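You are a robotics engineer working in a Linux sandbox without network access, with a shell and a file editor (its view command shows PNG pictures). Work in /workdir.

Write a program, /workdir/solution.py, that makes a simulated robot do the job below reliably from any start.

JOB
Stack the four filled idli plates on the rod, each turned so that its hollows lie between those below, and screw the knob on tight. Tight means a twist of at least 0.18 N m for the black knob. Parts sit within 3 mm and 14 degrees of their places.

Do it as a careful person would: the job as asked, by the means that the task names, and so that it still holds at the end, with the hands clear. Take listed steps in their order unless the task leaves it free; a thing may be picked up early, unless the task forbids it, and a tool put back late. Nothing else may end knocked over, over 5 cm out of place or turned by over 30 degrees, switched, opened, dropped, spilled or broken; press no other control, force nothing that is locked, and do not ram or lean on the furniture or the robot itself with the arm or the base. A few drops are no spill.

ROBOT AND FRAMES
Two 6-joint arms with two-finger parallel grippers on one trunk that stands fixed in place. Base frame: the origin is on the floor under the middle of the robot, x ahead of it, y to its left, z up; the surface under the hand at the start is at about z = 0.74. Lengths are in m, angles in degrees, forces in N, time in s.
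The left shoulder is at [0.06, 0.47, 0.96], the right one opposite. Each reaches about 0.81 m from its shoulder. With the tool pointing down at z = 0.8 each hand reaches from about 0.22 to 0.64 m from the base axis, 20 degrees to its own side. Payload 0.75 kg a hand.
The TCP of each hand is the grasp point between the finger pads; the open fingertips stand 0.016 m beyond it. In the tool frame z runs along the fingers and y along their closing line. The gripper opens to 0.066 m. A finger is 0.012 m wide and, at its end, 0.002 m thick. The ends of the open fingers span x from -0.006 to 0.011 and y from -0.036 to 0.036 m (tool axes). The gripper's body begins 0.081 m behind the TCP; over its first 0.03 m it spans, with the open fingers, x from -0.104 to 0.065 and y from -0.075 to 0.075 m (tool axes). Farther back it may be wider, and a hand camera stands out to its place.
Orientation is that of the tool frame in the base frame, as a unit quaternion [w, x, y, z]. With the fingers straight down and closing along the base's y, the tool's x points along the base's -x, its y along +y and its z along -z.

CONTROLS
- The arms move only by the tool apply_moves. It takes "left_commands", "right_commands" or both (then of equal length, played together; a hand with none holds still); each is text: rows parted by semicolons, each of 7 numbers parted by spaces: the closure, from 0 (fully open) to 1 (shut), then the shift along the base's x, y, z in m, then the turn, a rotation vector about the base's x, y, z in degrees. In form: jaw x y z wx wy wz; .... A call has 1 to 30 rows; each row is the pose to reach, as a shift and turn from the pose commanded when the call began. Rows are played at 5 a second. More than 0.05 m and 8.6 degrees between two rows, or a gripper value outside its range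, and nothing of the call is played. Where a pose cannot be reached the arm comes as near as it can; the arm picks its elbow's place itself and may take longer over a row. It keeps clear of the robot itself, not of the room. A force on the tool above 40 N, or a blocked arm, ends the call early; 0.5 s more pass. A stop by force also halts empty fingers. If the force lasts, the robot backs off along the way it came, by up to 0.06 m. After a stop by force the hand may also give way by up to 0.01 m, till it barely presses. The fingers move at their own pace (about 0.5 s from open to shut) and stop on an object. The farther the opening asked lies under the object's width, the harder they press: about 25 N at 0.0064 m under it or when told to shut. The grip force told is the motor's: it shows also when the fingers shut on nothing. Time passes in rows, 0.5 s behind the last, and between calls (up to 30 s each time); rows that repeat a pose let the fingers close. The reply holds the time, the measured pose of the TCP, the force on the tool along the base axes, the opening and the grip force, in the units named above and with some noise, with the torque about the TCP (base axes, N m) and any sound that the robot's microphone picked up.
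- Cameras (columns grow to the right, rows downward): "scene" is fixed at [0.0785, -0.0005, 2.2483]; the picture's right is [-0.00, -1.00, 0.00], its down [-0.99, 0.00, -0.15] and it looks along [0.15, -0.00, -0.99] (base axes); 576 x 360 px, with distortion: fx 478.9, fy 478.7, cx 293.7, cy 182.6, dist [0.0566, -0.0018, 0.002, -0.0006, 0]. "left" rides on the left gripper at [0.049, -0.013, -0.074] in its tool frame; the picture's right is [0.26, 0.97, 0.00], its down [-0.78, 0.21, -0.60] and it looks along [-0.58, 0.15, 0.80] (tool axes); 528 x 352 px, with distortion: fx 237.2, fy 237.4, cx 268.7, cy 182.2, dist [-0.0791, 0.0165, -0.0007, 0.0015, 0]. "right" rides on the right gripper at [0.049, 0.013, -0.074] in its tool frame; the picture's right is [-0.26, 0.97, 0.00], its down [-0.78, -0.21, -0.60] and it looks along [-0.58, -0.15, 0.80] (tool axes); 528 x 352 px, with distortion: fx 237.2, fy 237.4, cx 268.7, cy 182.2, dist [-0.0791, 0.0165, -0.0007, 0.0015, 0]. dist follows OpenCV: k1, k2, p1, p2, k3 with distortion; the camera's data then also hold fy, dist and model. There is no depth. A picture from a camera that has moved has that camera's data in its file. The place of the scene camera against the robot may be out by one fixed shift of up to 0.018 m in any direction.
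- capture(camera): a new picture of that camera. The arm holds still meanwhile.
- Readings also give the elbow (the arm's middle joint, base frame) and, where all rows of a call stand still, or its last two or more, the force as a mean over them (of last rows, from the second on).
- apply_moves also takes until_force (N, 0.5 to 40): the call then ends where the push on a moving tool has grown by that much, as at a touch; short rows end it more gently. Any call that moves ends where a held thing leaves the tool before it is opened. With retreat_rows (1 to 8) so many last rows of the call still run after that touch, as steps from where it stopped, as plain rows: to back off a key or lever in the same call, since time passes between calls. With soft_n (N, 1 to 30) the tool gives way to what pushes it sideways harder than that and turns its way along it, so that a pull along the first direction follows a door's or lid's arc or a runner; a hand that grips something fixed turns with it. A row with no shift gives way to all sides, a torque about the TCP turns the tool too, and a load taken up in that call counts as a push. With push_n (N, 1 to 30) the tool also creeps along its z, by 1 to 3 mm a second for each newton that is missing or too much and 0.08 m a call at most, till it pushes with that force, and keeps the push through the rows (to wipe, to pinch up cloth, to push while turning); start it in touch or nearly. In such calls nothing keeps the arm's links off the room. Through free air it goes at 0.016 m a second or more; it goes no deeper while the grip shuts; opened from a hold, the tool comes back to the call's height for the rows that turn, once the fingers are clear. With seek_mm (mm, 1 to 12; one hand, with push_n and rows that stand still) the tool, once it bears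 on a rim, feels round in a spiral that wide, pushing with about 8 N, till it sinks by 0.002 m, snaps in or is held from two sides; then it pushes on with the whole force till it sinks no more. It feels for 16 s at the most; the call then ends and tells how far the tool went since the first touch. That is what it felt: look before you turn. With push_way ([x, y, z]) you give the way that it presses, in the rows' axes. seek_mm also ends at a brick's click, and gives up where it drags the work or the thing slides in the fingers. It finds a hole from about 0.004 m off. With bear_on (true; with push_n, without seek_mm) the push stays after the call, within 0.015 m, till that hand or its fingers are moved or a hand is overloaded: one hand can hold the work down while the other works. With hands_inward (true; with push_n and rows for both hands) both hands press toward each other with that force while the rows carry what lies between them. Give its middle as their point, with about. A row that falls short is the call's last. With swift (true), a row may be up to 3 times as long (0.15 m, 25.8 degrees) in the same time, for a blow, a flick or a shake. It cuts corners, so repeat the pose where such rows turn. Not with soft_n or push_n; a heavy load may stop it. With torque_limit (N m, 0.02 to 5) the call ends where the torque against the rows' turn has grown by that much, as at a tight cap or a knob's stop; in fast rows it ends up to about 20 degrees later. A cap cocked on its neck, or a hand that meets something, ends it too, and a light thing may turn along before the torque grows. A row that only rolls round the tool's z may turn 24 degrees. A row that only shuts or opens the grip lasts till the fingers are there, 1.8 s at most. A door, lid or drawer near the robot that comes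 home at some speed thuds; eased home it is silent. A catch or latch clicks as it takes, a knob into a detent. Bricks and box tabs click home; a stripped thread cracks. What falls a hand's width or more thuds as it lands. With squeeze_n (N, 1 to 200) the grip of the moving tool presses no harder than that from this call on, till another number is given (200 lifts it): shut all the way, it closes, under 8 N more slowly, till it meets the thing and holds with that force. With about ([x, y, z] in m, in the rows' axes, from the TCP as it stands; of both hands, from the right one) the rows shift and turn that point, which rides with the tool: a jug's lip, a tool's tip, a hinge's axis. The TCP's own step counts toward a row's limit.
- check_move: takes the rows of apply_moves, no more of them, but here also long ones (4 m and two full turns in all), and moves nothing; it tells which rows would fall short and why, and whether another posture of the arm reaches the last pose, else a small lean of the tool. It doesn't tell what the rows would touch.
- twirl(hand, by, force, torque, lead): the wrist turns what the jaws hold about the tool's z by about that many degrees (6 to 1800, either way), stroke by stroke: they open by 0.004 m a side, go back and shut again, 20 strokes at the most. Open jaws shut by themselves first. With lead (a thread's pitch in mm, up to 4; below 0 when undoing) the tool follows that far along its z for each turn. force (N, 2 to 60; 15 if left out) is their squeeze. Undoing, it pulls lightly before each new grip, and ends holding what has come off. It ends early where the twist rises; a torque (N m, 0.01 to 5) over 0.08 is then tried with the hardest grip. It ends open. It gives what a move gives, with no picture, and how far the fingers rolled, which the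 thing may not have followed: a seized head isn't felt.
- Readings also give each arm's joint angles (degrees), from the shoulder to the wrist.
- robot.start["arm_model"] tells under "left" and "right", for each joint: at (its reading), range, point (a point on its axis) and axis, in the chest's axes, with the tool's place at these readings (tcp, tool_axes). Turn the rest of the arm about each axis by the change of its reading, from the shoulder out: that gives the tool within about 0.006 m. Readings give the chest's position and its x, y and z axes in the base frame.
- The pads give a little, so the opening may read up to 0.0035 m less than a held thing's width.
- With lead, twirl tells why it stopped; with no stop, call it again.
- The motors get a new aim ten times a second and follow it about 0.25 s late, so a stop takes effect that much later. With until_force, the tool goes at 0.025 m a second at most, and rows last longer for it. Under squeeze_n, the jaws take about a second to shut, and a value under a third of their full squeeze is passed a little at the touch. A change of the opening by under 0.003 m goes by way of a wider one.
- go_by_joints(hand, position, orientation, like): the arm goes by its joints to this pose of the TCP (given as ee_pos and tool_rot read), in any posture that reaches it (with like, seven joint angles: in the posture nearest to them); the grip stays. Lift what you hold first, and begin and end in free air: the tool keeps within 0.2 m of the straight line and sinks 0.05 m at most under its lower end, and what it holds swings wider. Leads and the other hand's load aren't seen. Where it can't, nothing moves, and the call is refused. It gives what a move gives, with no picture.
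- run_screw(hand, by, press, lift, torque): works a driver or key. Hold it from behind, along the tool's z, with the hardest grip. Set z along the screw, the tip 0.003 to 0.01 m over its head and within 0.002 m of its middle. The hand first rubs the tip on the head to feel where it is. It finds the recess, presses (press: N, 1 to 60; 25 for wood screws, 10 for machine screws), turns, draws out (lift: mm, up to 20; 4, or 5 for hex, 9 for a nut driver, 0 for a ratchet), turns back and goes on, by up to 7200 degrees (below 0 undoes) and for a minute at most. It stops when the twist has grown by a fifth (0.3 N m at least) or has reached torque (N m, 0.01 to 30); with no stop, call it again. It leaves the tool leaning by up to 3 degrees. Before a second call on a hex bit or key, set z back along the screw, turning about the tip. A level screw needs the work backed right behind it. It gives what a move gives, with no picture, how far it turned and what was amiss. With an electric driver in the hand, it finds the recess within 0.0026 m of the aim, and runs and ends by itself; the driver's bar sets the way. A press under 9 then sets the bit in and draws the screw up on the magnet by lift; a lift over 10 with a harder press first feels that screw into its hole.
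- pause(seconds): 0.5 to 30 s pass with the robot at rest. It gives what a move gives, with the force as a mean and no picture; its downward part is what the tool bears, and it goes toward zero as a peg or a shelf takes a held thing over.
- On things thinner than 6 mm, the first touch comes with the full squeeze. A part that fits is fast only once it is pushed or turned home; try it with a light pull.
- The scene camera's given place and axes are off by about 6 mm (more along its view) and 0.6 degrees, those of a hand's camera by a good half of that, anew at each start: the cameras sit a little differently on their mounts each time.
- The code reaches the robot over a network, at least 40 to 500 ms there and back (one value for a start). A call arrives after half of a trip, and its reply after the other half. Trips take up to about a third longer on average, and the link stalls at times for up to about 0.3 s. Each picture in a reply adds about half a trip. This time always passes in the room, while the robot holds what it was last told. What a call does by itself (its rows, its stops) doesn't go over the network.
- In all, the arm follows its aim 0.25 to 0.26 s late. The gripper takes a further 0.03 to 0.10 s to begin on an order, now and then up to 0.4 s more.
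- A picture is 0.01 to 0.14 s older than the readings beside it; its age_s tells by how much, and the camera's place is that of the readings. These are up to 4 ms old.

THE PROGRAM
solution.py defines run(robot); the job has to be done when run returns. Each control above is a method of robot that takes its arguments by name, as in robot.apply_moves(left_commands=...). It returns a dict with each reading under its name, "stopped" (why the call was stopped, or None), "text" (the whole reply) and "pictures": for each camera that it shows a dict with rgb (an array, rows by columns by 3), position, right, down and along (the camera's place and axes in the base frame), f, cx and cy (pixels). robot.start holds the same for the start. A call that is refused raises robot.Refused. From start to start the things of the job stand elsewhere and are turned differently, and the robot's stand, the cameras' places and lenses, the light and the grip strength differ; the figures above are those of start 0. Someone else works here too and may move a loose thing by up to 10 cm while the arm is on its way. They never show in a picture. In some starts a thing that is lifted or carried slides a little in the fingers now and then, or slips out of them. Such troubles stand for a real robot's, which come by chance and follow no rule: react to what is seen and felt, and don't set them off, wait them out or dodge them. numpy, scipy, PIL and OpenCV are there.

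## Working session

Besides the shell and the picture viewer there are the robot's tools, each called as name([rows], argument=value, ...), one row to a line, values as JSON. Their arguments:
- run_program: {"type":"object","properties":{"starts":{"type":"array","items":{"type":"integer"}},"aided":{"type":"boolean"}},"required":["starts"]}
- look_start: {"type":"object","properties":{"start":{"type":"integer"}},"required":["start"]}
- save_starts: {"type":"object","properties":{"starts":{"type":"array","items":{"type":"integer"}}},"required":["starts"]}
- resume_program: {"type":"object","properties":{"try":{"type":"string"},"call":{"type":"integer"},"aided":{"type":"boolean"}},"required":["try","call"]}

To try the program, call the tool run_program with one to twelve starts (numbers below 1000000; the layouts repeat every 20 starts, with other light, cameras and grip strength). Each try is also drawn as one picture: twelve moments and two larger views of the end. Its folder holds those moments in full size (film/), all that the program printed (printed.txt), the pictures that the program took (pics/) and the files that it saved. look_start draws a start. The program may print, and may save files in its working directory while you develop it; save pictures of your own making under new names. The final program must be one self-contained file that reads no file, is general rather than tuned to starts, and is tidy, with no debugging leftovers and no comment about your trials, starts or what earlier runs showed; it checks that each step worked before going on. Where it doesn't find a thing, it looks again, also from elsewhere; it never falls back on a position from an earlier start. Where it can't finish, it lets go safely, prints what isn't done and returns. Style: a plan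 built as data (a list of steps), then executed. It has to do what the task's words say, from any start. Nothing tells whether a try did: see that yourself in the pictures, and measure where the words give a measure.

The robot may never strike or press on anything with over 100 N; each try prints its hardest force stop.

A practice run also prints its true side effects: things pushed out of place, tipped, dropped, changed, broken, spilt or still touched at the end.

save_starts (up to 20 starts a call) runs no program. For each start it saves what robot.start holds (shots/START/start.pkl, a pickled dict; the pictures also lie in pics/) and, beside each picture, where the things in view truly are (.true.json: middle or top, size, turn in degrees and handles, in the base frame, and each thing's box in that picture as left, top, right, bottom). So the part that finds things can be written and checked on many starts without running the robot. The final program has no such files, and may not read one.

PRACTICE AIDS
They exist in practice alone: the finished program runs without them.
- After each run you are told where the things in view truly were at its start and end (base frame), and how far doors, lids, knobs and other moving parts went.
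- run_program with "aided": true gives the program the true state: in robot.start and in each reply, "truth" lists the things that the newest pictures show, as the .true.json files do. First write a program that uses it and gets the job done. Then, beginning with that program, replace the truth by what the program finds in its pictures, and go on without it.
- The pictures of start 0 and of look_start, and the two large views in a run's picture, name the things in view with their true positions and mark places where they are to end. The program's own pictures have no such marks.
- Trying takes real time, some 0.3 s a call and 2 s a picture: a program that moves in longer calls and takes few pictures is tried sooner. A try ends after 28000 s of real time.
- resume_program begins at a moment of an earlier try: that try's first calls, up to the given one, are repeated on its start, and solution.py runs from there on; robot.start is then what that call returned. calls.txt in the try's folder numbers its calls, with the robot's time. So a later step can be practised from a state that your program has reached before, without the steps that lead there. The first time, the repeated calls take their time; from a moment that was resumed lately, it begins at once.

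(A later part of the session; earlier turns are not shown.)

```bash
cd /workdir; cat src/40_job.py
```

```text
# ---------------------------------------------------------------- the job

TABLE_MIDDLE, TABLE_HALF = np.array([0.44, 0.0, TABLE_Z]), (0.26, 0.66)
TRAY_RIM_Z, PLATFORM_FRONT, PLATFORM_Z = 0.753, 0.18, 0.83
# The point of the pads that goes on the axis of what they grip, and their lowest corner.
PAD, PAD_CORNER = np.array([0.003, 0.0, 0.006]), np.array([0.011, 0.0, 0.016])
# The least lean at which the rod misses the hand as a plate goes down, by its place in the stack.
LEAST_TILT = (52, 38, 22, 22)
# The leans at which the fingers take a hub from the side, clear of the rod and the knob.
SIDE_TILTS = (52, 60, 68)
APPROACH, PLATE_HOVER, KNOB_HOVER = 0.09, ROD_TOP + HUB_FOOT + 0.045, ROD_TOP + 0.03
PLATE_BALLS = np.c_[np.vstack([circle(0.066, 12, -0.004 * UP)[0], 0 * UP]), np.full(13, 0.016)]
KNOB_BALLS = np.array([[0, 0, 0.012, 0.012], [0, 0, 0.02, 0.016]])
KNOB_WIDTH, STROKE, STROKE_SINK = 0.030, 288, 0.0015
# The wrist's twist at rest that counts as tight: the 0.18 N m asked, its own friction and a margin.
TIGHT = 0.33


def straddling(azimuth, tilt, corner):
    """The tool's pose round the upright axis of a frame, its lowest corner at this height."""
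    rotation = leaning(azimuth, tilt)
    return Pose(UP * (corner + (rotation @ (PAD - PAD_CORNER))[2]) - rotation @ PAD, rotation)


def backed_off(arm, hold, distance):
    """A hold drawn back along the camera's line of sight, and a little up."""
    return hold.shifted(distance * unit(unit(hold.at(arm.mount.p)) + 0.2 * UP))


def turned_like(pose, other, period):
    """The same pose, of a thing that repeats itself every period degrees, turned nearest to other."""
    offset = bearing((other.R.T @ pose.R)[:, 0])
    return Pose(pose.p, pose.R @ about_z(wrap(offset, period) - offset))


def no_lower(pose, z):
    """A thing's pose for planning: a sagging arm may read it lower than it can lie."""
    return pose.shifted(max(z - pose.p[2], 0) * UP)


def plate_height(place):
    """How high the plate at this place in the stack (from 0) sits over the stand's foot."""
    return COLLAR_TOP + HUB_FOOT + place * PLATE_PITCH


def see_plate(view, guess, half=0.025):
    """The plate at the guess, or within half of it, or None."""
    pose, support = fit_plate(view, guess)
    found = [(pose, support + 0.1)]
    for rise in (0, -0.015, 0.015, -0.03, 0.03):
        if max(support for _, support in found) > 0.75:
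            break
        found += [(pose, support) for pose, support in find_plates(view, guess.p + rise * UP, half, 5)
                  if apart(pose.p, guess.p) < half + 0.04 and abs(pose.p[2] - guess.p[2]) < 0.045]
    pose, support = max(found, key=lambda one: one[1] - apart(one[0].p, guess.p))
    return turned_like(pose, guess, 90) if support > 0.6 else None


def see_knob(view, guess, half=0.0):
    """The knob at the guess, or within half of it and in the same posture, or None."""
    postures = [guess.R @ about_z(yaw) for yaw in (0, 12, -12)]
    found = [fit_knob([view], Pose(guess.p, posture), sway=0.01 if guess.tilt < 30 else 0.06) for posture in postures]
    if max(support for _, support in found) < 0.75:
        found += find_knobs(view, footing(guess), max(half, 0.025), postures)
    pose, support = max(found, key=lambda one: one[1])
    return turned_like(pose, guess, 360 / KNOB_SIDES) if support > 0.55 else None


def loose_knobs(view, centre, half, most=3):
    """What looks like the knob about a level patch, however it lies; the likeliest first."""
    found = find_knobs(view, centre, half, UPRIGHT, most)
    if not found or found[0][1] < 0.85:
        found += [(pose, support - 0.08) for pose, support in find_knobs(view, centre, half, FALLEN, most)]
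    found.sort(key=lambda one: -one[1])
    print("  loose", [(np.round(pose.p, 3), round(pose.tilt), round(bearing(pose.axis)), round(float(support), 2)) for pose, support in found[:2]], _true("knob"))
    return [pose for pose, support in found if support > 0.55]


def knob_gap(view, stand):
    """How far the knob on the rod stands above the top plate's hub, or None if it is not there."""
    guesses = [stand @ Pose(UP * (STACK_TOP + gap), about_z(yaw)) for gap in (0, 0.007, 0.014) for yaw in (0, 18)]
    knob, support = max((fit_knob([view], guess, aside=0.0004, swell=0.5) for guess in guesses), key=lambda one: one[1])
    place = stand.inverse().at(knob.p)
    print("    gap", np.round((place - UP * STACK_TOP) * 1000, 1), round(support, 2))
    return place[2] - STACK_TOP if support > 0.48 and apart(place, 0) < 0.004 else None


def need(thing, complaint):
    if thing is None:
        raise Trouble(complaint)
    return thing


class Load:
    """What a hand holds: where it sits in the hand, and where it came from."""

    def __init__(self, arm, home, balls):
        self.arm, self.home, self.balls = arm, home, balls
        self.grip = self.first_grip = arm.pose.inverse() @ home
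        self.width, self.carried, self.on_rod = arm.reading("opening"), False, False

    @property
    def pose(self):
        return self.arm.pose @ self.grip

    def tool_for(self, pose):
        return pose @ self.grip.inverse()

    def held(self):
        return self.arm.reading("opening") > 0.5 * self.width


class Job:
    def __init__(self, robot):
        self.rig = Rig(robot)
        self.arms = self.rig.arms
        self.stand, self.berth, self.plates, self.knob = None, None, [], None
        self.stacked, self.vacated, self.knob_on = 0, [], False
        self.load, self.fallen, self.setbacks = None, False, 0

    # ------------------------------------------------------------ keeping clear

    def obstacles(self):
        """What stands on the table, as upright cylinders (middle, radius, top)."""
        plates, found = [plate.p for plate in self.plates], []
        if self.stand is not None:
            foot = self.stand.p
            found += [(foot, BASE_R, TABLE_Z + 0.02), (foot, 0.025, TABLE_Z + ROD_TOP)]
            plates += [foot + UP * plate_height(self.stacked - 1)] * (self.stacked > 0)
            found += [(foot, HEAD_R, TABLE_Z + ROD_TOP + KNOB_TOP)] * self.knob_on
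        if self.knob is not None:
            found.append((footing(self.knob), HEAD_R, footing(self.knob)[2] + KNOB_TOP))
        for middle in plates:
            found += [(middle, PLATE_R, middle[2]), (middle, HUB_R, middle[2] + HUB_TOP)]
        return found

    def clearance(self, arm, joints, besides=None, other_joints=None):
        """How far the arm and its load stay from everything but what stands at besides."""
        balls = arm.balls(joints)
        if self.load and self.load.arm is arm:
            carried = (arm.forward(joints) @ self.load.grip).at(self.load.balls[:, :3])
            balls = np.vstack([balls, np.c_[carried, self.load.balls[:, 3]]])
        points, radii = balls[:, :3], balls[:, 3]
        gaps = [points[:, 2] - TRAY_RIM_Z + 0.012 * (besides is not None),
                np.maximum(points[:, 0] - PLATFORM_FRONT, points[:, 2] - PLATFORM_Z)]
        gaps += [np.hypot(np.maximum(apart(points, middle) - radius, 0), np.maximum(points[:, 2] - top, 0))
                 for middle, radius, top in self.obstacles() if besides is None or apart(middle, besides) > 0.02]
        other = self.rig.other(arm)
        theirs = other.balls(other.joints if other_joints is None else other_joints)
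        if self.load and self.load.arm is other:
            theirs = np.vstack([theirs, np.c_[self.load.pose.at(self.load.balls[:, :3]), self.load.balls[:, 3]]])
        gaps.append((np.linalg.norm(points[:, None] - theirs[:, :3], axis=2) - theirs[:, 3]).min(1))
        return (np.min(gaps, 0) - radii).min()

    def travel(self, arm, goal):
        """Takes an empty hand to a pose by the first way that keeps clear."""
        start, end = arm.joints, arm.inverse(goal)
        if np.abs(end - start).max() < np.radians(3):
            return
        back = np.radians([0, -1, 0.3, 0, 0, 0])
        ways = [[start, start + a * back, end + b * back, end]
                for a, b in ((0, 0), (0, 12), (12, 0), (12, 12), (12, 30), (30, 12), (30, 30))]
        ways += [[start, start + a * back, arm.inverse(self.rest(arm)), end + a * back, end] for a in (0, 20)]
        wanted = min(0.03, self.clearance(arm, start) - 0.002, self.clearance(arm, end) - 0.002)
        rated = []
        for way in ways:
            path = np.vstack([arm.sweeping(a, b) for a, b in zip(way, way[1:])])
            rated.append((min(self.clearance(arm, joints) for joints in path), path))
            if rated[-1][0] >= wanted:
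                break
        gap, path = max(rated, key=lambda way: way[0])
        if gap < min(wanted, 0.008):
            raise Trouble(f"the {arm.name} arm has no clear way")
        arm.follow(path, FAST)

    def rest(self, arm):
        place = np.array([0.12, 0.25 * arm.side, 1.02])
        return Pose(place, leaning(arm.outward(place), 0))

    def park(self, *arms):
        for arm in arms:
            self.travel(arm, self.rest(arm))

    # ------------------------------------------------------------ finding things

    def calibrate(self):
        """Finds how each hand camera sits, from where it shows the open fingers."""
        for arm in self.arms:
            views = [View(self.rig.robot.start["pictures"][arm.name])]
            arm.grip(OPEN)
            for place in ([0.36, 0.3, 1.05], [0.4, 0.2, 1.05]):
                self.travel(arm, Pose(place * np.array([1, arm.side, 1]), leaning(-15 * arm.side, 25)))
                views.append(self.rig.capture(arm.name))
                for view in views:
                    view.pose = arm.mount
                shift, support = fit_fingers(views, arm.reading("opening"))
                if support > 0.5:
                    break
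            else:
                raise Trouble(f"the {arm.name} camera does not show its fingers")
            arm.mount = arm.mount.shifted(-shift)
            self.park(arm)

    def overviews(self):
        """Pictures of the table: from the scene camera, then from the hands."""
        self.park(*self.arms)
        view = self.rig.capture("scene")
        for arm in self.arms:
            for *middle, radius in arm.balls(arm.joints):
                view.hide(circle(radius, 8, middle)[0])
        yield view
        yield from self.hand_overviews()

    def hand_overviews(self):
        for x, y, azimuth in ((0.23, 0.26, -10), (0.3, 0.14, -35), (0.2, 0.46, 0), (0.38, 0.36, -10)):
            for arm in self.arms[::-1]:
                self.park(self.rig.other(arm))
                self.travel(arm, arm.aiming(np.array([x, y * arm.side, 1.1]), azimuth * arm.side, 0))
                yield arm.look()

    def see_stand(self, view, near, half):
        """The stand's pose, turned like its top plate if it has one, or None."""
        if not self.stacked:
            found = [pose for pose, support in find_stands(view, at_height(near, TABLE_Z), half) if support > 0.5]
            return found[0] if found else None
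        height = UP * plate_height(self.stacked - 1)
        plate = see_plate(view, Pose(at_height(near, TABLE_Z) + height, self.stand.R), half)
        return plate and plate @ Pose(-height)

    def survey(self):
        """Finds the stand and the plates that are not on it yet."""
        stand, plates = None, []
        for view in self.overviews():
            if stand is None:
                stand = self.see_stand(view, *((self.stand.p, 0.16) if self.stand else (TABLE_MIDDLE, TABLE_HALF)))
            for plate, support in find_plates(view, at_height(TABLE_MIDDLE, TRAY_Z + HUB_FOOT), TABLE_HALF, 10):
                if support > 0.7 and all(apart(plate.p, other.p) > 0.06 for other in plates):
                    plates.append(Pose(at_height(plate.p, TRAY_Z + HUB_FOOT), about_z(plate.yaw)))
            loose = [plate for plate in plates if stand is None or apart(plate.p, stand.p) > 0.08]
            if stand is not None and len(loose) >= PLATES - self.stacked:
                self.stand, self.plates = Pose(at_height(stand.p, TABLE_Z), about_z(stand.yaw)), loose
                return
        raise Trouble("the stand was not found" if stand is None else "not all plates were found")

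    def nearest_arm(self, point):
        return min(self.arms, key=lambda arm: apart(point, arm.shoulder))

    def find_knob(self):
        """Finds the loose knob, and confirms it from close by."""
        self.knob = None
        for view in self.hand_overviews():
            taken = [(middle, radius) for middle, radius, _ in self.obstacles()]
            for knob in loose_knobs(view, at_height(view.pose.p + [0.12, 0, 0], TRAY_Z), (0.16, 0.26), 8)[:5]:
                if all(apart(knob.p, middle) > radius for middle, radius in taken):
                    if self.look_at_knob(knob, 0.03):
                        return
                    taken.append((knob.p, 0.03))
        raise Trouble("the knob was not found")

    def look_at_knob(self, knob, half):
        """Looks for the loose knob from close by; returns whether it is within half of that place."""
        arm, ground = self.nearest_arm(knob.p), footing(knob)
        self.park(self.rig.other(arm))
        self.knob = next(iter(loose_knobs(self.look_down_on(arm, ground), ground, half)), None)
        return self.knob is not None

    def look_down_on(self, arm, point):
        """A picture of what lies at a point, from above on the arm's side."""
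        options = [arm.aiming(point + UP * height - 0.1 * heading(azimuth), azimuth, tilt)
                   for height in (0.22, 0.27) for tilt in (0, 12, 24)
                   for azimuth in arm.outward(point) + np.array([0, 30, -30])]
        clear = (pose for pose in options if arm.room(pose) > 0 and self.clearance(arm, arm.inverse(pose)) > 0.03)
        self.travel(arm, need(next(clear, None), f"the {arm.name} hand cannot look there"))
        return arm.look()

    def look_at_stand(self):
        """A picture of the stand from above and aside, by the nearer hand."""
        arm = self.nearest_arm(self.stand.p)
        self.park(self.rig.other(arm))
        found = self.stations(arm, 0.2, 0.32, 18)
        azimuth = min(found, key=lambda a: abs(a - arm.outward(self.stand.p)), default=None)
        self.travel(arm, found[need(azimuth, "no hand can look at the stand")])
        return arm.look()

    def see_top(self, view):
        """Follows the stand by its top plate; returns its pose as this view has it."""
        stand = need(self.see_stand(view, self.stand.p, 0.11), "the top plate does not show")
        self.stand = Pose(at_height(stand.at(UP * plate_height(self.stacked - 1)), TABLE_Z), about_z(stand.yaw))
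        return stand

    def stations(self, arm, distance, height, tilt, holding=()):
        """Poses from which the arm's camera faces the rod, by azimuth, clear of the other arm's poses."""
        other, found = self.rig.other(arm), {}
        for azimuth in arm.outward(self.stand.p) + np.arange(-60, 61, 10):
            pose = arm.aiming(self.stand.p + UP * height - distance * heading(azimuth), azimuth, tilt)
< truncated lines 297-596 >
...BASE_TOP
        low, high = plate_height(self.stacked) - HUB_FOOT + 0.004, ROD_TOP - 0.002
        rows, values, yaws = [], [], []
        for station in stations:
            for rise in (0, 0.035):
                self.travel(observer, station.shifted(rise * UP))
                view = observer.look()
                plate = see_plate(view, self.load.pose, 0.06)
                if plate is not None:
                    break
            else:
                raise Trouble("the held plate does not show")
            view.hide(plate.at(PLATE_HULL))
            stand = need(self.see_stand(view, self.stand.p, 0.12), "the stand does not show under the plate")
            across, offsets, plain = sight_rod(view, stand, low, high, 0.004 if self.stacked else 0.01,
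                                               1.5 if self.stacked else 4)
            print("ROD", np.round(offsets * 1000, 1), round(plain, 2))
            if plain < 0.2:
                raise Trouble("the rod does not show under the plate")
            if apart(stand.at(UP * ROD_TOP), plate.p) > 0.06:
                raise Trouble("the stand has been moved")
            stand, eye, across = plate.inverse() @ stand, plate.inverse().at(view.pose.p), across @ plate.R
            sight = unit(stand.at(UP * middle) - eye)
            for height, way, offset, doubt in ((low, across, offsets[0], 0.0002), (high, across, offsets[1], 0.0002),
                                               (middle, np.cross(sight, across), 0, 0.001),
                                               (middle, sight, 0, 0.002 if self.stacked else 0.008)):
                rows.append(np.r_[way, (height - ROD_TOP) * way] / doubt)
                values.append((stand.at(UP * height) @ way + offset) / doubt)
            doubt = 0.006 if self.stacked else 0.03
            rows += list(np.eye(6)[3:] / doubt)
            values += list(stand.axis / doubt)
            yaws.append(stand.yaw)
            print("  local", np.round(stand.at(UP * ROD_TOP) * 1000, 1), np.round(np.degrees(stand.axis[:2]), 1), round(stand.yaw % 90, 1))
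        tip, axis = np.linalg.lstsq(np.array(rows), np.array(values), rcond=None)[0].reshape(2, 3)
        print("  fused", np.round(tip * 1000, 1), np.round(np.degrees(axis[:2]), 1))
        yaw = yaws[1] + wrap(yaws[0] - yaws[1], 90) / 2
        return plate @ Pose(tip - ROD_TOP * unit(axis), turn(tipping(UP, axis)) @ about_z(yaw)), plate

    def lower_plate(self, observer, seen, seat, entry):
        """Steers the held plate over the rod's tip, entry above its seat, and down the rod."""
        load, arm = self.load, self.load.arm

        def steer(height, free):
            before = load.pose
            goal = load.tool_for(before.moved(seen.twist_to(Pose(seat.at(UP * height), seat.R))))
            if free:
                arm.settle(goal, 0.0007, 2 * SLOW)
            else:
                arm.move(goal, 1.5 * SLOW)
            now = need(see_plate(observer.look(), seen.moved(before.twist_to(load.pose))), "the held plate is lost")
            print("  steer %.1f" % (height * 1000), np.round(seat.inverse().at(now.p) * 1000, 1), np.round(np.degrees(seat.twist_to(now)[3:]), 1), arm.reading("wrist_force"))
            return now, seat.inverse() @ now

        doubt = 0.005 if self.stacked else 0.012
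        seen, local = steer(entry + 0.028, True)
        for _ in range(6):
            seen, local = steer(entry + doubt, True)
            if apart(local.at(-HUB_FOOT * UP), 0) < 0.001 and local.tilt < 1.2 and abs(local.yaw) < 3:
                break
        else:
            raise Trouble("the plate does not come to rest over the rod")
        load.on_rod, stalls = True, 0
        for _ in range(30):
            height = local.p[2]
            step = 0.012 if height > entry - 0.012 else np.clip(height - 0.004, 0.006, 0.026)
            seen, local = steer(height - step, False)
            stalls = stalls + 1 if height - local.p[2] < 0.001 else 0
            if abs(local.p[2]) < (doubt if stalls else 0.001 * bool(self.stacked)):
                return
            if stalls > 2 or local.p[2] < -doubt:
                break
        raise Trouble("the plate does not go down the rod")

    # ------------------------------------------------------------ the knob

    def set_knob(self):
        """Sets the knob on the rod's end."""
        if self.knob is None:
            view = self.look_at_stand()
            self.knob_on = knob_gap(view, self.see_top(view)) is not None
            if self.knob_on:
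                return
            self.find_knob()
        for _ in range(4):
            arm = self.nearest_arm(self.knob.p)
            if not self.look_at_knob(self.knob, 0.11):
                raise Trouble("the knob is not where it was seen")
            if self.knob.tilt < 30:
                break
            self.raise_knob(arm, self.knob)
        else:
            raise Trouble("the fallen knob does not stay upright")
        observer = self.rig.other(arm)
        hold, swing, station = self.plan_knob(arm, self.knob)
        self.take(arm, self.knob, hold, see_knob, KNOB_WIDTH, KNOB_BALLS)
        self.knob = None
        self.carry(swing, KNOB_HOVER, see_knob)
        self.travel(observer, station)
        self.lower_knob(observer)
        self.knob_on = True
        self.let_go(arm)
        view = observer.look()
        gap = need(knob_gap(view, self.see_top(view)), "the knob does not show on the rod")
        print("KNOB", round(gap * 1000, 1), _true("knob"))

    def plan_raise(self, arm, knob):
        """Picks how to hold the fallen knob and how to put it down on a tray: upright if it can, else handier.

        Returns the hold, the knob's new pose and the tool's poses on the way there.
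        """
        ground, options = Pose(footing(knob)), []
        spot = at_height(min(self.vacated, key=lambda place: apart(place, arm.shoulder)), ground.p[2])
        azimuths = [bearing(knob.axis)] if knob.tilt < 135 else bearing(knob.R[:, 0]) + np.arange(0, 360, 72)
        grips = [(side, by) for side in (0, 90, 180, 270) for by in (0, min(knob.tilt, 90))
                 if (side % 180 == 0 if by else knob.tilt < 135)]
        for azimuth, (side, by), tilt, swing in itertools.product(azimuths, grips, range(-60, 71, 10), range(-90, 91, 30)):
            hold = Pose((HEAD_R + 0.003) * UP, leaning(azimuth + side, tilt)) @ Pose(-PAD)
            raised = resting(spot, about_z(azimuth + swing) @ about_y(-by) @ about_z(-azimuth) @ knob.R)
            start, end = ground @ hold, raised @ knob.inverse() @ ground @ hold
            poses = [ground @ backed_off(arm, hold, APPROACH), start, start.shifted(0.05 * UP), end.shifted(0.05 * UP), end]
            merit = (by + min(arm.room(*poses), 15) + 0.2 * min(start.tilt, end.tilt) - 0.03 * abs(swing)
                     + 5 * raised.axis @ heading(arm.outward(spot)))
            options.append((merit, hold, raised, poses))
        for _, hold, raised, poses in sorted(options, key=lambda option: -option[0]):
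            if self.passable(arm, poses, 4, ground.p):
                return hold, raised, poses
        raise Trouble(f"the {arm.name} arm finds no way to stand the knob up")

    def raise_knob(self, arm, knob):
        """Takes the fallen knob by its head and puts it down again, a step nearer to upright."""
        def see(view, ground, half=0.0):
            seen = see_knob(view, resting(ground.p, knob.R), half)
            return seen and Pose(footing(seen))

        ground = no_lower(Pose(footing(knob)), TRAY_Z)
        hold, raised, poses = self.plan_raise(arm, resting(ground.p, knob.R))
        print("  raise", np.round(poses[1].axis, 2), np.round(poses[1].R[:, 0], 2), np.round(poses[4].axis, 2), arm.room(*poses), round(raised.tilt))
        self.take(arm, ground, hold, see, KNOB_WIDTH, KNOB_BALLS)
        self.knob, miss = None, arm.pose.p - poses[1].p
        for pose in (*poses[2:4], poses[4].shifted(0.015 * UP)):
            arm.settle(pose.shifted(miss), 0.004)
        arm.set_down()
        self.let_go(arm)
        self.knob = raised

    def plan_knob(self, arm, knob):
        flats = arm.outward(knob.p) + wrap(knob.yaw - arm.outward(knob.p), 36) + 36 * np.arange(-2, 3)
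        return self.plan_carry(arm, no_lower(knob, TRAY_Z), 0.014, flats, (25, 33, 17, 41, 9), np.arange(-120, 121, 15),
                               (KNOB_HOVER, ROD_TOP - 0.01), self.side_station)

    def lower_knob(self, observer):
        """Steers the held knob onto the rod, by what both hand cameras see of it over the top plate."""
        load, arm = self.load, self.load.arm
        height = UP * plate_height(PLATES - 1)

        def measure():
            views = [arm.look(), observer.look()]
            plates = [need(see_plate(view, self.stand.shifted(height), 0.12), "the top plate does not show")
                      for view in views]
            views[1].pose = plates[0] @ turned_like(plates[1], plates[0], 90).inverse() @ views[1].pose
            arm.hide_fingers(views[1])
            knob, support = fit_knob(views, load.pose, 0.003, 0.05)
            if support < 0.35 or not load.held():
                raise Trouble("the knob does not show in the fingers")
            load.grip = arm.pose.inverse() @ knob
            self.stand = Pose(at_height(plates[0].p, TABLE_Z), about_z(plates[0].yaw))
            return Pose(plates[0].at(-height), plates[0].R), knob, views

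        def steer(level, free):
            tip = stand @ Pose(offset + UP * level)
            goal = load.tool_for(Pose(tip.p, tip.unturned().R @ about_z(load.pose.yaw)))
            arm.settle(goal, 0.0008, 2 * SLOW) if free else arm.move(goal, SLOW)
            now, knob, _ = measure()
            local = (now @ Pose(offset)).inverse() @ knob
            print("  knob %.1f" % (level * 1000), np.round(local.p * 1000, 1), round(local.tilt, 1), arm.reading("wrist_force"))
            return now, local

        stand, _, views = measure()
        sights = [sight_rod(view, stand, ROD_TOP - 0.013, ROD_TOP - 0.002, 0.0012, 0) for view in views]
        offset = np.linalg.solve([across @ stand.R for across, _, _ in sights] + [UP],
                                 [offsets.mean() for _, offsets, _ in sights] + [ROD_TOP])
        print("  tip", np.round(offset * 1000, 1), [round(plain, 2) for _, _, plain in sights])
        stand, local = steer(0.012, True)
        load.on_rod = True
        for _ in range(4):
            for _ in range(6):
                stand, local = steer(0.003, True)
                if apart(local.p, 0) < 0.001 and local.tilt < 1.5:
                    break
            stalls = 0
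            while stalls < 3:
                level = local.p[2]
                stand, local = steer(level - (0.002 if stalls else 0.006), False)
                stalls += level - local.p[2] < 0.001
                if local.p[2] < -0.005 and (stalls or local.p[2] < -0.007):
                    return
            arm.move(arm.pose.shifted(0.008 * UP), SLOW)
            stand = measure()[0]
        raise Trouble("the knob does not go onto the rod")

    def reach_over_knob(self, arm):
        """Brings the open fingers round the knob's head, the wrist's roll axis along the rod.

        Returns how far the knob stands above its seat.
        """
        azimuth = arm.outward(self.stand.p)
        self.travel(arm, Pose(self.stand.at(UP * (ROD_TOP + 0.085)), leaning(azimuth, 0)))
        arm.anchor()
        for above in (0.04, 0.014, 0.004, 0.004, 0.004, 0.004):
            view = arm.look()
            stand = self.see_top(view)
            gap = need(knob_gap(view, stand), "the knob does not show on the rod")
            goal = Pose(stand.at(UP * (STACK_TOP + gap + 0.026 + above)), stand.unturned().R @ leaning(azimuth, 0))
            error = arm.pose.twist_to(goal)
            print("  over", np.round(error[:3] * 1000, 1), np.round(np.degrees(error[3:]), 1), round(gap * 1000, 1), _true("knob"))
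            if apart(goal.p, arm.pose.p) < 0.0013 and abs(goal.p[2] - arm.pose.p[2]) < 0.003:
                break
            arm.settle(goal, 0.002 if above > 0.01 else 0.001, 2 * SLOW)
        # Coming from above, the arm follows the knob down without pulling at it.
        arm.move(goal.shifted(-0.004 * stand.axis), SLOW)
        return gap

    def grip_knob(self, arm):
        if abs(arm.grip(SHUT) - KNOB_WIDTH) > 0.004:
            raise Trouble("the fingers did not close on the knob")

    def screw_knob(self):
        """Runs the knob down its thread till it is felt and seen to be seated, then tightens it."""
        arm = self.nearest_arm(self.stand.p)
        self.park(self.rig.other(arm))
        resists = False
        for _ in range(7):
            if self.reach_over_knob(arm) < 0.002 and resists:
                if self.tighten(arm):
                    return
                resists = False
            else:
                resists = self.spin(arm)
        raise Trouble("the knob does not get tight")

    def spin(self, arm):
        """Gives the knob a few long strokes; returns whether it resisted."""
        for stroke in range(5):
            arm.grip(AJAR)
            arm.roll(-STROKE if stroke else -STROKE / 2, 22)
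            self.grip_knob(arm)
            stopped = arm.roll(STROKE, 14, STROKE_SINK, torque_limit=0.1)
            print("  stroke", arm.reading("opening"), arm.reading("moment"), arm.reading("wrist_force"), arm.pose.p, _true("knob"), _true("rod"))
            if stopped:
                break
        self.let_go(arm)
        return bool(stopped)

    def tighten(self, arm):
        """Turns the seated knob on slowly, pressing so that the stand stays; returns whether it got tight."""
        self.grip_knob(arm)
        for push in np.repeat([10, 14, 18, 22], [5, 3, 3, 3]).tolist():
            arm.wait(5, push_n=push)
            stopped = arm.roll(7, 1, push_n=push)
            arm.wait(4)
            twist = -np.dot(arm.reading("moment"), arm.pose.axis)
            print("  tighten", push, round(twist, 2), arm.reading("opening"), arm.reading("wrist_force"), arm.reading("joint angles")[6], arm.pose.p, _true("knob"), _true("rod"))
            if stopped or twist > TIGHT:
                break
        arm.roll(-1.5, 0.5)
        arm.wait(12, push_n=1)
        print("  eased", arm.reading("wrist_force"), arm.pose.p)
        self.let_go(arm)
        return not stopped and twist > TIGHT

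    def inspect(self):
        """Takes a last look at the stand, and parks the hands."""
        view = self.look_at_stand()
        stand = self.see_top(view)
        gap = need(knob_gap(view, stand), "the knob does not show on the rod")
        error = stagger_error(view, stand @ Pose(UP * plate_height(PLATES - 1)))
        print("FINAL", round(gap * 1000, 1), error)
        self.park(*self.arms)
        if abs(error) > 12:
            raise Trouble("the top plate has turned")
```

```bash
cd /workdir; sed -n 290,600p src/40_job.py; cat src/50_plan.py
```

```text
        return stand

    def stations(self, arm, distance, height, tilt, holding=()):
        """Poses from which the arm's camera faces the rod, by azimuth, clear of the other arm's poses."""
        other, found = self.rig.other(arm), {}
        for azimuth in arm.outward(self.stand.p) + np.arange(-60, 61, 10):
            pose = arm.aiming(self.stand.p + UP * height - distance * heading(azimuth), azimuth, tilt)
            if arm.room(pose) > 0 and all(abs(wrap(azimuth - bearing(tool.axis))) > 65 for tool in holding) and all(
                    self.clearance(arm, arm.inverse(pose), other_joints=joints) > 0.03
                    for joints in [other.inverse(tool) for tool in holding] or [None]):
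                found[azimuth] = pose
        return found

    def station_pair(self, arm, holding):
        """Two stations that see a hovering plate and the rod from well apart, or None."""
        found = self.stations(arm, 0.24, ROD_TOP + 0.16, 27, holding)
        pairs = [(a, b) for a, b in itertools.combinations(found, 2) if b - a > 45]
        if not pairs:
            return None
        pair = min(pairs, key=lambda p: abs(p[1] - p[0] - 75) + 0.2 * abs(np.mean(p) - arm.outward(self.stand.p)))
        return [found[azimuth] for azimuth in pair[::int(-arm.side)]]

    def side_station(self, arm, holding):
        """A station that sees the rod's tip at right angles to the other hand's camera, or None."""
        sight = bearing(self.stand.p - holding[0].at(self.rig.other(arm).mount.p))
        for distance in (0.215, 0.24):
            found = self.stations(arm, distance, ROD_TOP + 0.1, 25, holding)
            skew, azimuth = min(((abs(abs(wrap(a - sight)) - 90), a) for a in found), default=(90, 0))
            if skew < 25:
                return found[azimuth]
        return None

    # ------------------------------------------------------------ the stand

    def awkwardness(self, places):
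        """How far each place is from where one hand can screw upright and both can stack."""
        near, far = np.sort([apart(places, arm.shoulder) for arm in self.arms], axis=0)
        cost = np.maximum(near - 0.51, 0) + np.maximum(far - 0.63, 0)
        for plate in self.plates:
            cost = cost + 2 * np.maximum(0.18 - np.abs(places[..., 1] - plate.p[1]), 0)
        return cost

    def place_stand(self):
        """Draws the stand along the gap between the trays till both arms reach over it."""
        if not self.stacked:
            places = grid(self.stand.p, 0.26, 0.004).reshape(-1, 3)
            places = places[places[:, 0] > min(plate.p[0] for plate in self.plates) - 0.035]
            self.berth = places[np.argmin(self.awkwardness(places) + 0.05 * apart(places, self.stand.p))]
        if self.awkwardness(self.stand.p) < self.awkwardness(self.berth) + (0.035 if self.stacked else 0.018):
            return
        arm, before = self.nearest_arm(self.stand.p), self.stand.p
        stand = need(self.see_stand(self.look_at_stand(), before, 0.06), "the stand is not where it was seen")
        self.stand = Pose(at_height(stand.p, TABLE_Z), about_z(stand.yaw))
        (self.slide_stack if self.stacked else self.lift_stand)(arm, stand, self.berth - before)
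        self.let_go(arm)
        self.survey()
        if self.stacked:
            self.check_stagger(self.look_at_stand())
        if apart(self.stand.p, self.berth) > 0.04:
            raise Trouble("the stand did not end up where it was put")

    def side_hold(self, arm, thing, corner, tilts, shift):
        """The hold round a thing's axis that leaves the arm most room to shift it, and its azimuth."""
        def merit(option):
            tool = thing.unturned() @ straddling(*option, corner)
            return (min(15, arm.room(tool, tool.shifted(shift + 0.02 * UP)))
                    - 0.1 * option[1] - 0.02 * abs(option[0] - arm.outward(thing.p)))

        azimuth, tilt = max(itertools.product(arm.outward(thing.p) + np.arange(-45, 46, 15), tilts), key=merit)
        return straddling(azimuth, tilt, corner), azimuth

    def lift_stand(self, arm, stand, shift):
        """Takes the empty stand by its rod and sets it down that much farther on."""
        hold, azimuth = self.side_hold(arm, stand, 0.145, (35, 45, 55, 65), shift)
        self.travel(arm, (stand @ hold).shifted(0.02 * UP - 0.066 * heading(azimuth)))
        stand = self.see_stand(arm.look(), stand.p, 0.04) or stand
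        for distance, slack in ((0.036, 0.04), (-0.004, 0.02)):
            across, offsets, plain = sight_rod(arm.look(), stand, 0.06, 0.18, slack, 8)
            print("  rod", np.round(stand.p, 3), np.round(offsets * 1000, 1), round(plain, 2))
            if plain < 0.25:
                raise Trouble("the rod is not in front of the fingers")
            stand = stand.shifted(across * np.average(offsets, weights=(1, 3)))
            arm.settle((stand @ hold).shifted(-distance * heading(azimuth)), 0.003)
        if not 0.0007 < arm.grip(SHUT) < 3 * ROD_R:
            raise Trouble("the fingers missed the rod")
        self.load = Load(arm, stand, np.array([[0, 0, 0.1, 0.0]]))
        start = arm.pose
        arm.settle(start.shifted(0.018 * UP), 0.004, SLOW)
        arm.settle(start.shifted(shift + 0.018 * UP), 0.004, STEADY / 2)
        print("  stand", start.p, arm.pose.p, arm.reading("wrist_force"), _true("rod"))
        arm.set_down()
        print("  stand", _true("rod"))
        self.stand = Pose(at_height(self.load.pose.p, TABLE_Z))

    def slide_stack(self, arm, stand, shift):
        """Takes the top plate by its hub and slides the stand along the table with it."""
        top = stand @ Pose(UP * plate_height(self.stacked - 1))
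        hold, _ = self.side_hold(arm, top, 0.003, SIDE_TILTS, shift)
        self.take(arm, top, hold, see_plate, 2 * HUB_R, PLATE_BALLS)
        start = arm.pose
        for way in (0.003 * UP, shift + 0.003 * UP, shift):
            arm.settle(start.shifted(way), 0.003, SLOW)
            print("  slide", arm.pose.p, arm.reading("wrist_force"), _true("rod"))
        self.stand = Pose(at_height(self.load.pose.p, TABLE_Z), self.stand.R)

    # ------------------------------------------------------------ taking and letting go

    def plan_carry(self, arm, thing, corner, azimuths, tilts, swings, heights, watch):
        """Picks how to hold a thing and how far to swing it round on its way over the rod.

        heights are those over the stand's foot at which it hovers and ends. Returns the hold,
        the swing and the stations that watch finds for the other arm.
        """
        options = []
        for azimuth, tilt, swing in itertools.product(azimuths, tilts, swings):
            aside = [abs(wrap(azimuth - arm.outward(thing.p))), abs(wrap(azimuth + swing - arm.outward(self.stand.p)))]
            if max(aside) > 75:
                continue
            hold = straddling(azimuth, tilt, corner)
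            poses = [thing.unturned() @ backed_off(arm, hold, APPROACH), thing.unturned() @ hold,
                     hold.shifted(at_height(thing.p, TABLE_Z + heights[0]))]
            poses += [Pose(self.stand.p + UP * height, about_z(swing)) @ hold for height in heights]
            room = arm.room(*poses)
            if room > 0:
                options.append((min(room, 18) - 0.04 * sum(aside) - 0.3 * abs(tilt - tilts[0]), hold, swing, poses))
        for _, hold, swing, poses in sorted(options, key=lambda option: -option[0]):
            stations = self.passable(arm, poses, 2, thing.p) and watch(self.rig.other(arm), poses[3:])
            if stations:
                return hold, swing, stations
        raise Trouble(f"the {arm.name} arm finds no way to carry it to the rod")

    def passable(self, arm, poses, near, besides):
        """Whether the arm gets through these poses in straight legs, the first near of them clear of things."""
        if arm.room(*poses) < 0:
            return False
        legs = [arm.straight(a, b) for a, b in zip(poses, poses[1:])]
        path = np.vstack(legs)
        return (arm.room(*map(arm.forward, path)) >= 0 and np.abs(np.diff(path, axis=0)).max() < np.radians(30)
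                and min(self.clearance(arm, joints, besides) for joints in np.vstack(legs[:near])) > 0.008)

    def take(self, arm, thing, hold, see, width, balls):
        """Comes down on a thing, looking again at each stage, and grips it."""
        self.travel(arm, thing.unturned() @ backed_off(arm, hold, APPROACH))
        for distance in (0.04, 0.012, 0, 0, 0, 0):
            doubt = 0.055 if distance > 0.02 else 0.03
            seen = need(see(arm.look(), thing, doubt), "it is not where it was seen")
            if apart(seen.p, thing.p) > doubt:
                raise Trouble("it has been moved")
            thing = seen
            goal = thing.unturned() @ backed_off(arm, hold, distance)
            if distance == 0 and np.linalg.norm(goal.p - arm.pose.p) < 0.0015:
                break
            if arm.settle(goal, 0.003 if distance else 0.001, 2 * SLOW):
                if distance or np.linalg.norm(goal.p - arm.pose.p) > 0.008:
                    raise Trouble("something is in the fingers' way")
                break
        if abs(arm.grip(SHUT) - width) > 0.004:
            raise Trouble("the fingers did not close on it")
        self.load = Load(arm, see(arm.look(), thing) or thing, balls)

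    def carry(self, swing, height, see):
        """Lifts the load level, checks the hold and brings it over the rod."""
        load, arm = self.load, self.load.arm
        load.carried = True
        arm.move(arm.pose.shifted(0.04 * UP), 2 * SLOW)
        self.check_hold(see, 0.006)
        for place, turned in ((load.home.p, 0), (self.stand.p, swing)):
            arm.settle(load.tool_for(Pose(at_height(place, TABLE_Z + height), about_z(turned) @ load.home.R)), 0.006)
            self.check_hold(see, 0.011)

    def check_hold(self, see, most):
        """Follows a small slide of the load in the fingers, and objects to a large one."""
        load = self.load
        if not load.held():
            raise Trouble("it slipped out of the fingers")
        seen = see(load.arm.look(), load.pose)
        if seen is not None:
            load.grip = load.arm.pose.inverse() @ seen
        slide = load.grip.inverse().at(PAD) - load.first_grip.inverse().at(PAD)
        print("  hold", seen is not None, np.round(slide * 1000, 1), np.round(np.degrees(load.first_grip.twist_to(load.grip)[3:]), 1), load.arm.reading("opening"))
        if np.linalg.norm(slide) > most:
            raise Trouble("it has slid too far in the fingers")

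    def let_go(self, arm):
        """Opens the fingers and draws them back."""
        self.load = None
        arm.grip(AJAR)
        tool = arm.pose
        arm.move(tool.shifted(0.012 * UP - 0.015 * tool.axis), SLOW)
        arm.closure = OPEN
        arm.move(tool.shifted(0.012 * UP - 0.07 * tool.axis))

    def bring_back(self):
        """Draws the load off the rod and brings it to just over where it was taken."""
        load, arm = self.load, self.load.arm
        if load.on_rod:
            rise = TABLE_Z + ROD_TOP + 0.045 - load.pose.p[2]
            arm.move(arm.pose.shifted(max(rise, 0.02) * load.pose.axis), 1.5 * SLOW)
            load.on_rod = False
        above = max(load.pose.p[2] - load.home.p[2], 0.03)
        for height in (above, 0.015):
            arm.settle(load.tool_for(load.home.shifted(height * UP)), 0.004)

    def clear_hands(self):
        """Empties the hands without dropping anything, and parks them."""
        load = self.load
        if load and load.held():
            if load.carried:
                self.bring_back()
            load.arm.set_down()
        elif load and load.carried and load.balls is PLATE_BALLS:
            self.fallen = apart(load.pose.p, self.stand.p) < 0.05
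        for arm in self.arms:
            if arm.closure != OPEN or self.clearance(arm, arm.joints) < 0.015:
                self.let_go(arm)
        self.park(*self.arms)

    def prepare(self, setbacks):
        """Gets ready for an attempt at a step; after repeated setbacks it comes at things from other sides."""
        self.setbacks = setbacks
        for arm in self.arms:
            arm.veer = (0, 0, 20, -20)[setbacks % 4]
        if setbacks:
            self.recover()

    def recover(self):
        """Clears the hands and finds out anew where things are."""
        self.clear_hands()
        if self.stand is None:
            return
        fallen, self.fallen = self.fallen, False
        try:
            self.survey()
        except Trouble:
            if not fallen:
                raise
            # A plate that slipped over the rod and lies nowhere on the table has gone down the rod.
            self.stacked += 1
            self.survey()
        self.place_stand()

    # ------------------------------------------------------------ the plates

    def stack_plate(self, place):
        """Gets a plate onto the rod, unless it is there already, and checks it."""
        self.check_stagger(self.thread_plate(place) if self.stacked == place else self.look_at_stand())

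    def check_stagger(self, view):
        """Sees to it that the top plate's hollows lie between those of the plate below."""
        for _ in range(3):
            top = self.see_top(view) @ Pose(UP * plate_height(self.stacked - 1))
            error = stagger_error(view, top) if self.stacked > 1 else 0
            print("SEAT", np.round(top.p, 4), error, [(c, y) for c, y, t in _true("plate")])
            if abs(error) < 8:
                return
            self.turn_plate(top, -error)
            view = self.look_at_stand()
        raise Trouble("the plate's hollows do not lie between those below")

    def thread_plate(self, place):
        """Takes a plate and lowers it down the rod; returns a picture of the outcome."""
        self.plates.sort(key=lambda plate: (plate.p[1] < self.stand.p[1], apart(plate.p, self.stand.p)))
        index = self.setbacks // 3 % len(self.plates)
        arm = self.nearest_arm(self.plates[index].p)
        observer = self.rig.other(arm)
        self.park(observer)
        view = self.look_down_on(arm, self.plates[index].p)
        plate = self.plates[index] = need(see_plate(view, self.plates[index], 0.11), "the plate was not found")
        hold, swing, stations = self.plan_plate(arm, plate, place)
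        self.take(arm, plate, hold, see_plate, 2 * HUB_R, PLATE_BALLS)
        self.vacated.append(self.plates.pop(index).p)
        self.carry(swing, PLATE_HOVER, see_plate)
        stand, seen = self.find_rod(observer, stations)
        seat = Pose(stand.at(UP * plate_height(place)), stand.R @ about_z(STAGGER))
        seat = turned_like(seat, seen, 90) if place else Pose(seat.p, seat.unturned().R @ about_z(seen.yaw))
        self.lower_plate(observer, seen, seat, ROD_TOP + HUB_FOOT - plate_height(place))
        self.stand = Pose(at_height(self.load.pose.p, TABLE_Z), about_z(self.load.pose.yaw))
        self.stacked += 1
        self.let_go(arm)
        return observer.look()

    def plan_plate(self, arm, plate, place):
        azimuths, tilts = arm.outward(plate.p) + np.arange(-70, 71, 10), np.arange(LEAST_TILT[place], 71, 8)
        swings = np.arange(-120, 121, 15)
        if place:
            swings = wrap(self.stand.yaw + STAGGER - plate.yaw, 90) + np.array([-90, 0, 90])
        return self.plan_carry(arm, no_lower(plate, TRAY_Z + HUB_FOOT), 0.003, azimuths, tilts, swings,
                               (PLATE_HOVER, plate_height(place)), self.station_pair)

    def turn_plate(self, top, by):
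        """Lifts the top plate a little and turns it on the rod."""
        arm = self.nearest_arm(top.p)
        self.park(self.rig.other(arm))
        top = need(see_plate(self.look_down_on(arm, top.p), top, 0.05), "the top plate does not show")
        hold, _, _ = self.plan_carry(arm, top, 0.003, arm.outward(top.p) + np.arange(-70, 71, 10), SIDE_TILTS, [by],
                                     [plate_height(self.stacked - 1)], lambda *_: True)
        self.take(arm, top, hold, see_plate, 2 * HUB_R, PLATE_BALLS)
        for lift, turned in ((0.005, 0), (0.005, by), (0, by)):
            arm.settle(self.load.tool_for(self.load.home @ Pose(lift * UP, about_z(turned))), 0.002, SLOW)
        self.let_go(arm)

    def find_rod(self, observer, stations):
        """Sights the rod under the held plate from two sides.

        Returns the stand's pose and the plate's as the observer sees them from where it stays.
        """
        middle = plate_height(self.stacked - 1) if self.stacked else BASE_TOP
        low, high = plate_height(self.stacked) - HUB_FOOT + 0.004, ROD_TOP - 0.002
        rows, values, yaws = [], [], []
        for station in stations:
            for rise in (0, 0.035):


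# ---------------------------------------------------------------- the plan

PLAN = [
    ("check the hand cameras", Job.calibrate, ()),
    ("find the stand and the plates", Job.survey, ()),
    ("find the knob", Job.find_knob, ()),
    ("bring the stand within reach", Job.place_stand, ()),
    *((f"stack plate {place + 1}", Job.stack_plate, (place,)) for place in range(PLATES)),
    ("set the knob on the rod", Job.set_knob, ()),
    ("screw the knob tight", Job.screw_knob, ()),
    ("look the work over", Job.inspect, ()),
]
ATTEMPTS = 9


def attempt(name, step, *arguments):
    """Runs one step; returns whether it worked."""
    try:
        step(*arguments)
    except Exception as trouble:
        print(f"Could not {name}: {trouble}.")
        return False
    return True


def run(robot):
    job = Job(robot)
    for number, (name, step, arguments) in enumerate(PLAN):
        for setbacks in range(ATTEMPTS):
            if attempt("get ready", job.prepare, setbacks) and attempt(name, step, job, *arguments):
                break
        else:
            attempt("clear the hands", job.clear_hands)
            print("Not done: " + "; ".join(name for name, _, _ in PLAN[number:]) + ".")
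            return
    print("Done: the plates are stacked and the knob is tight.")
```

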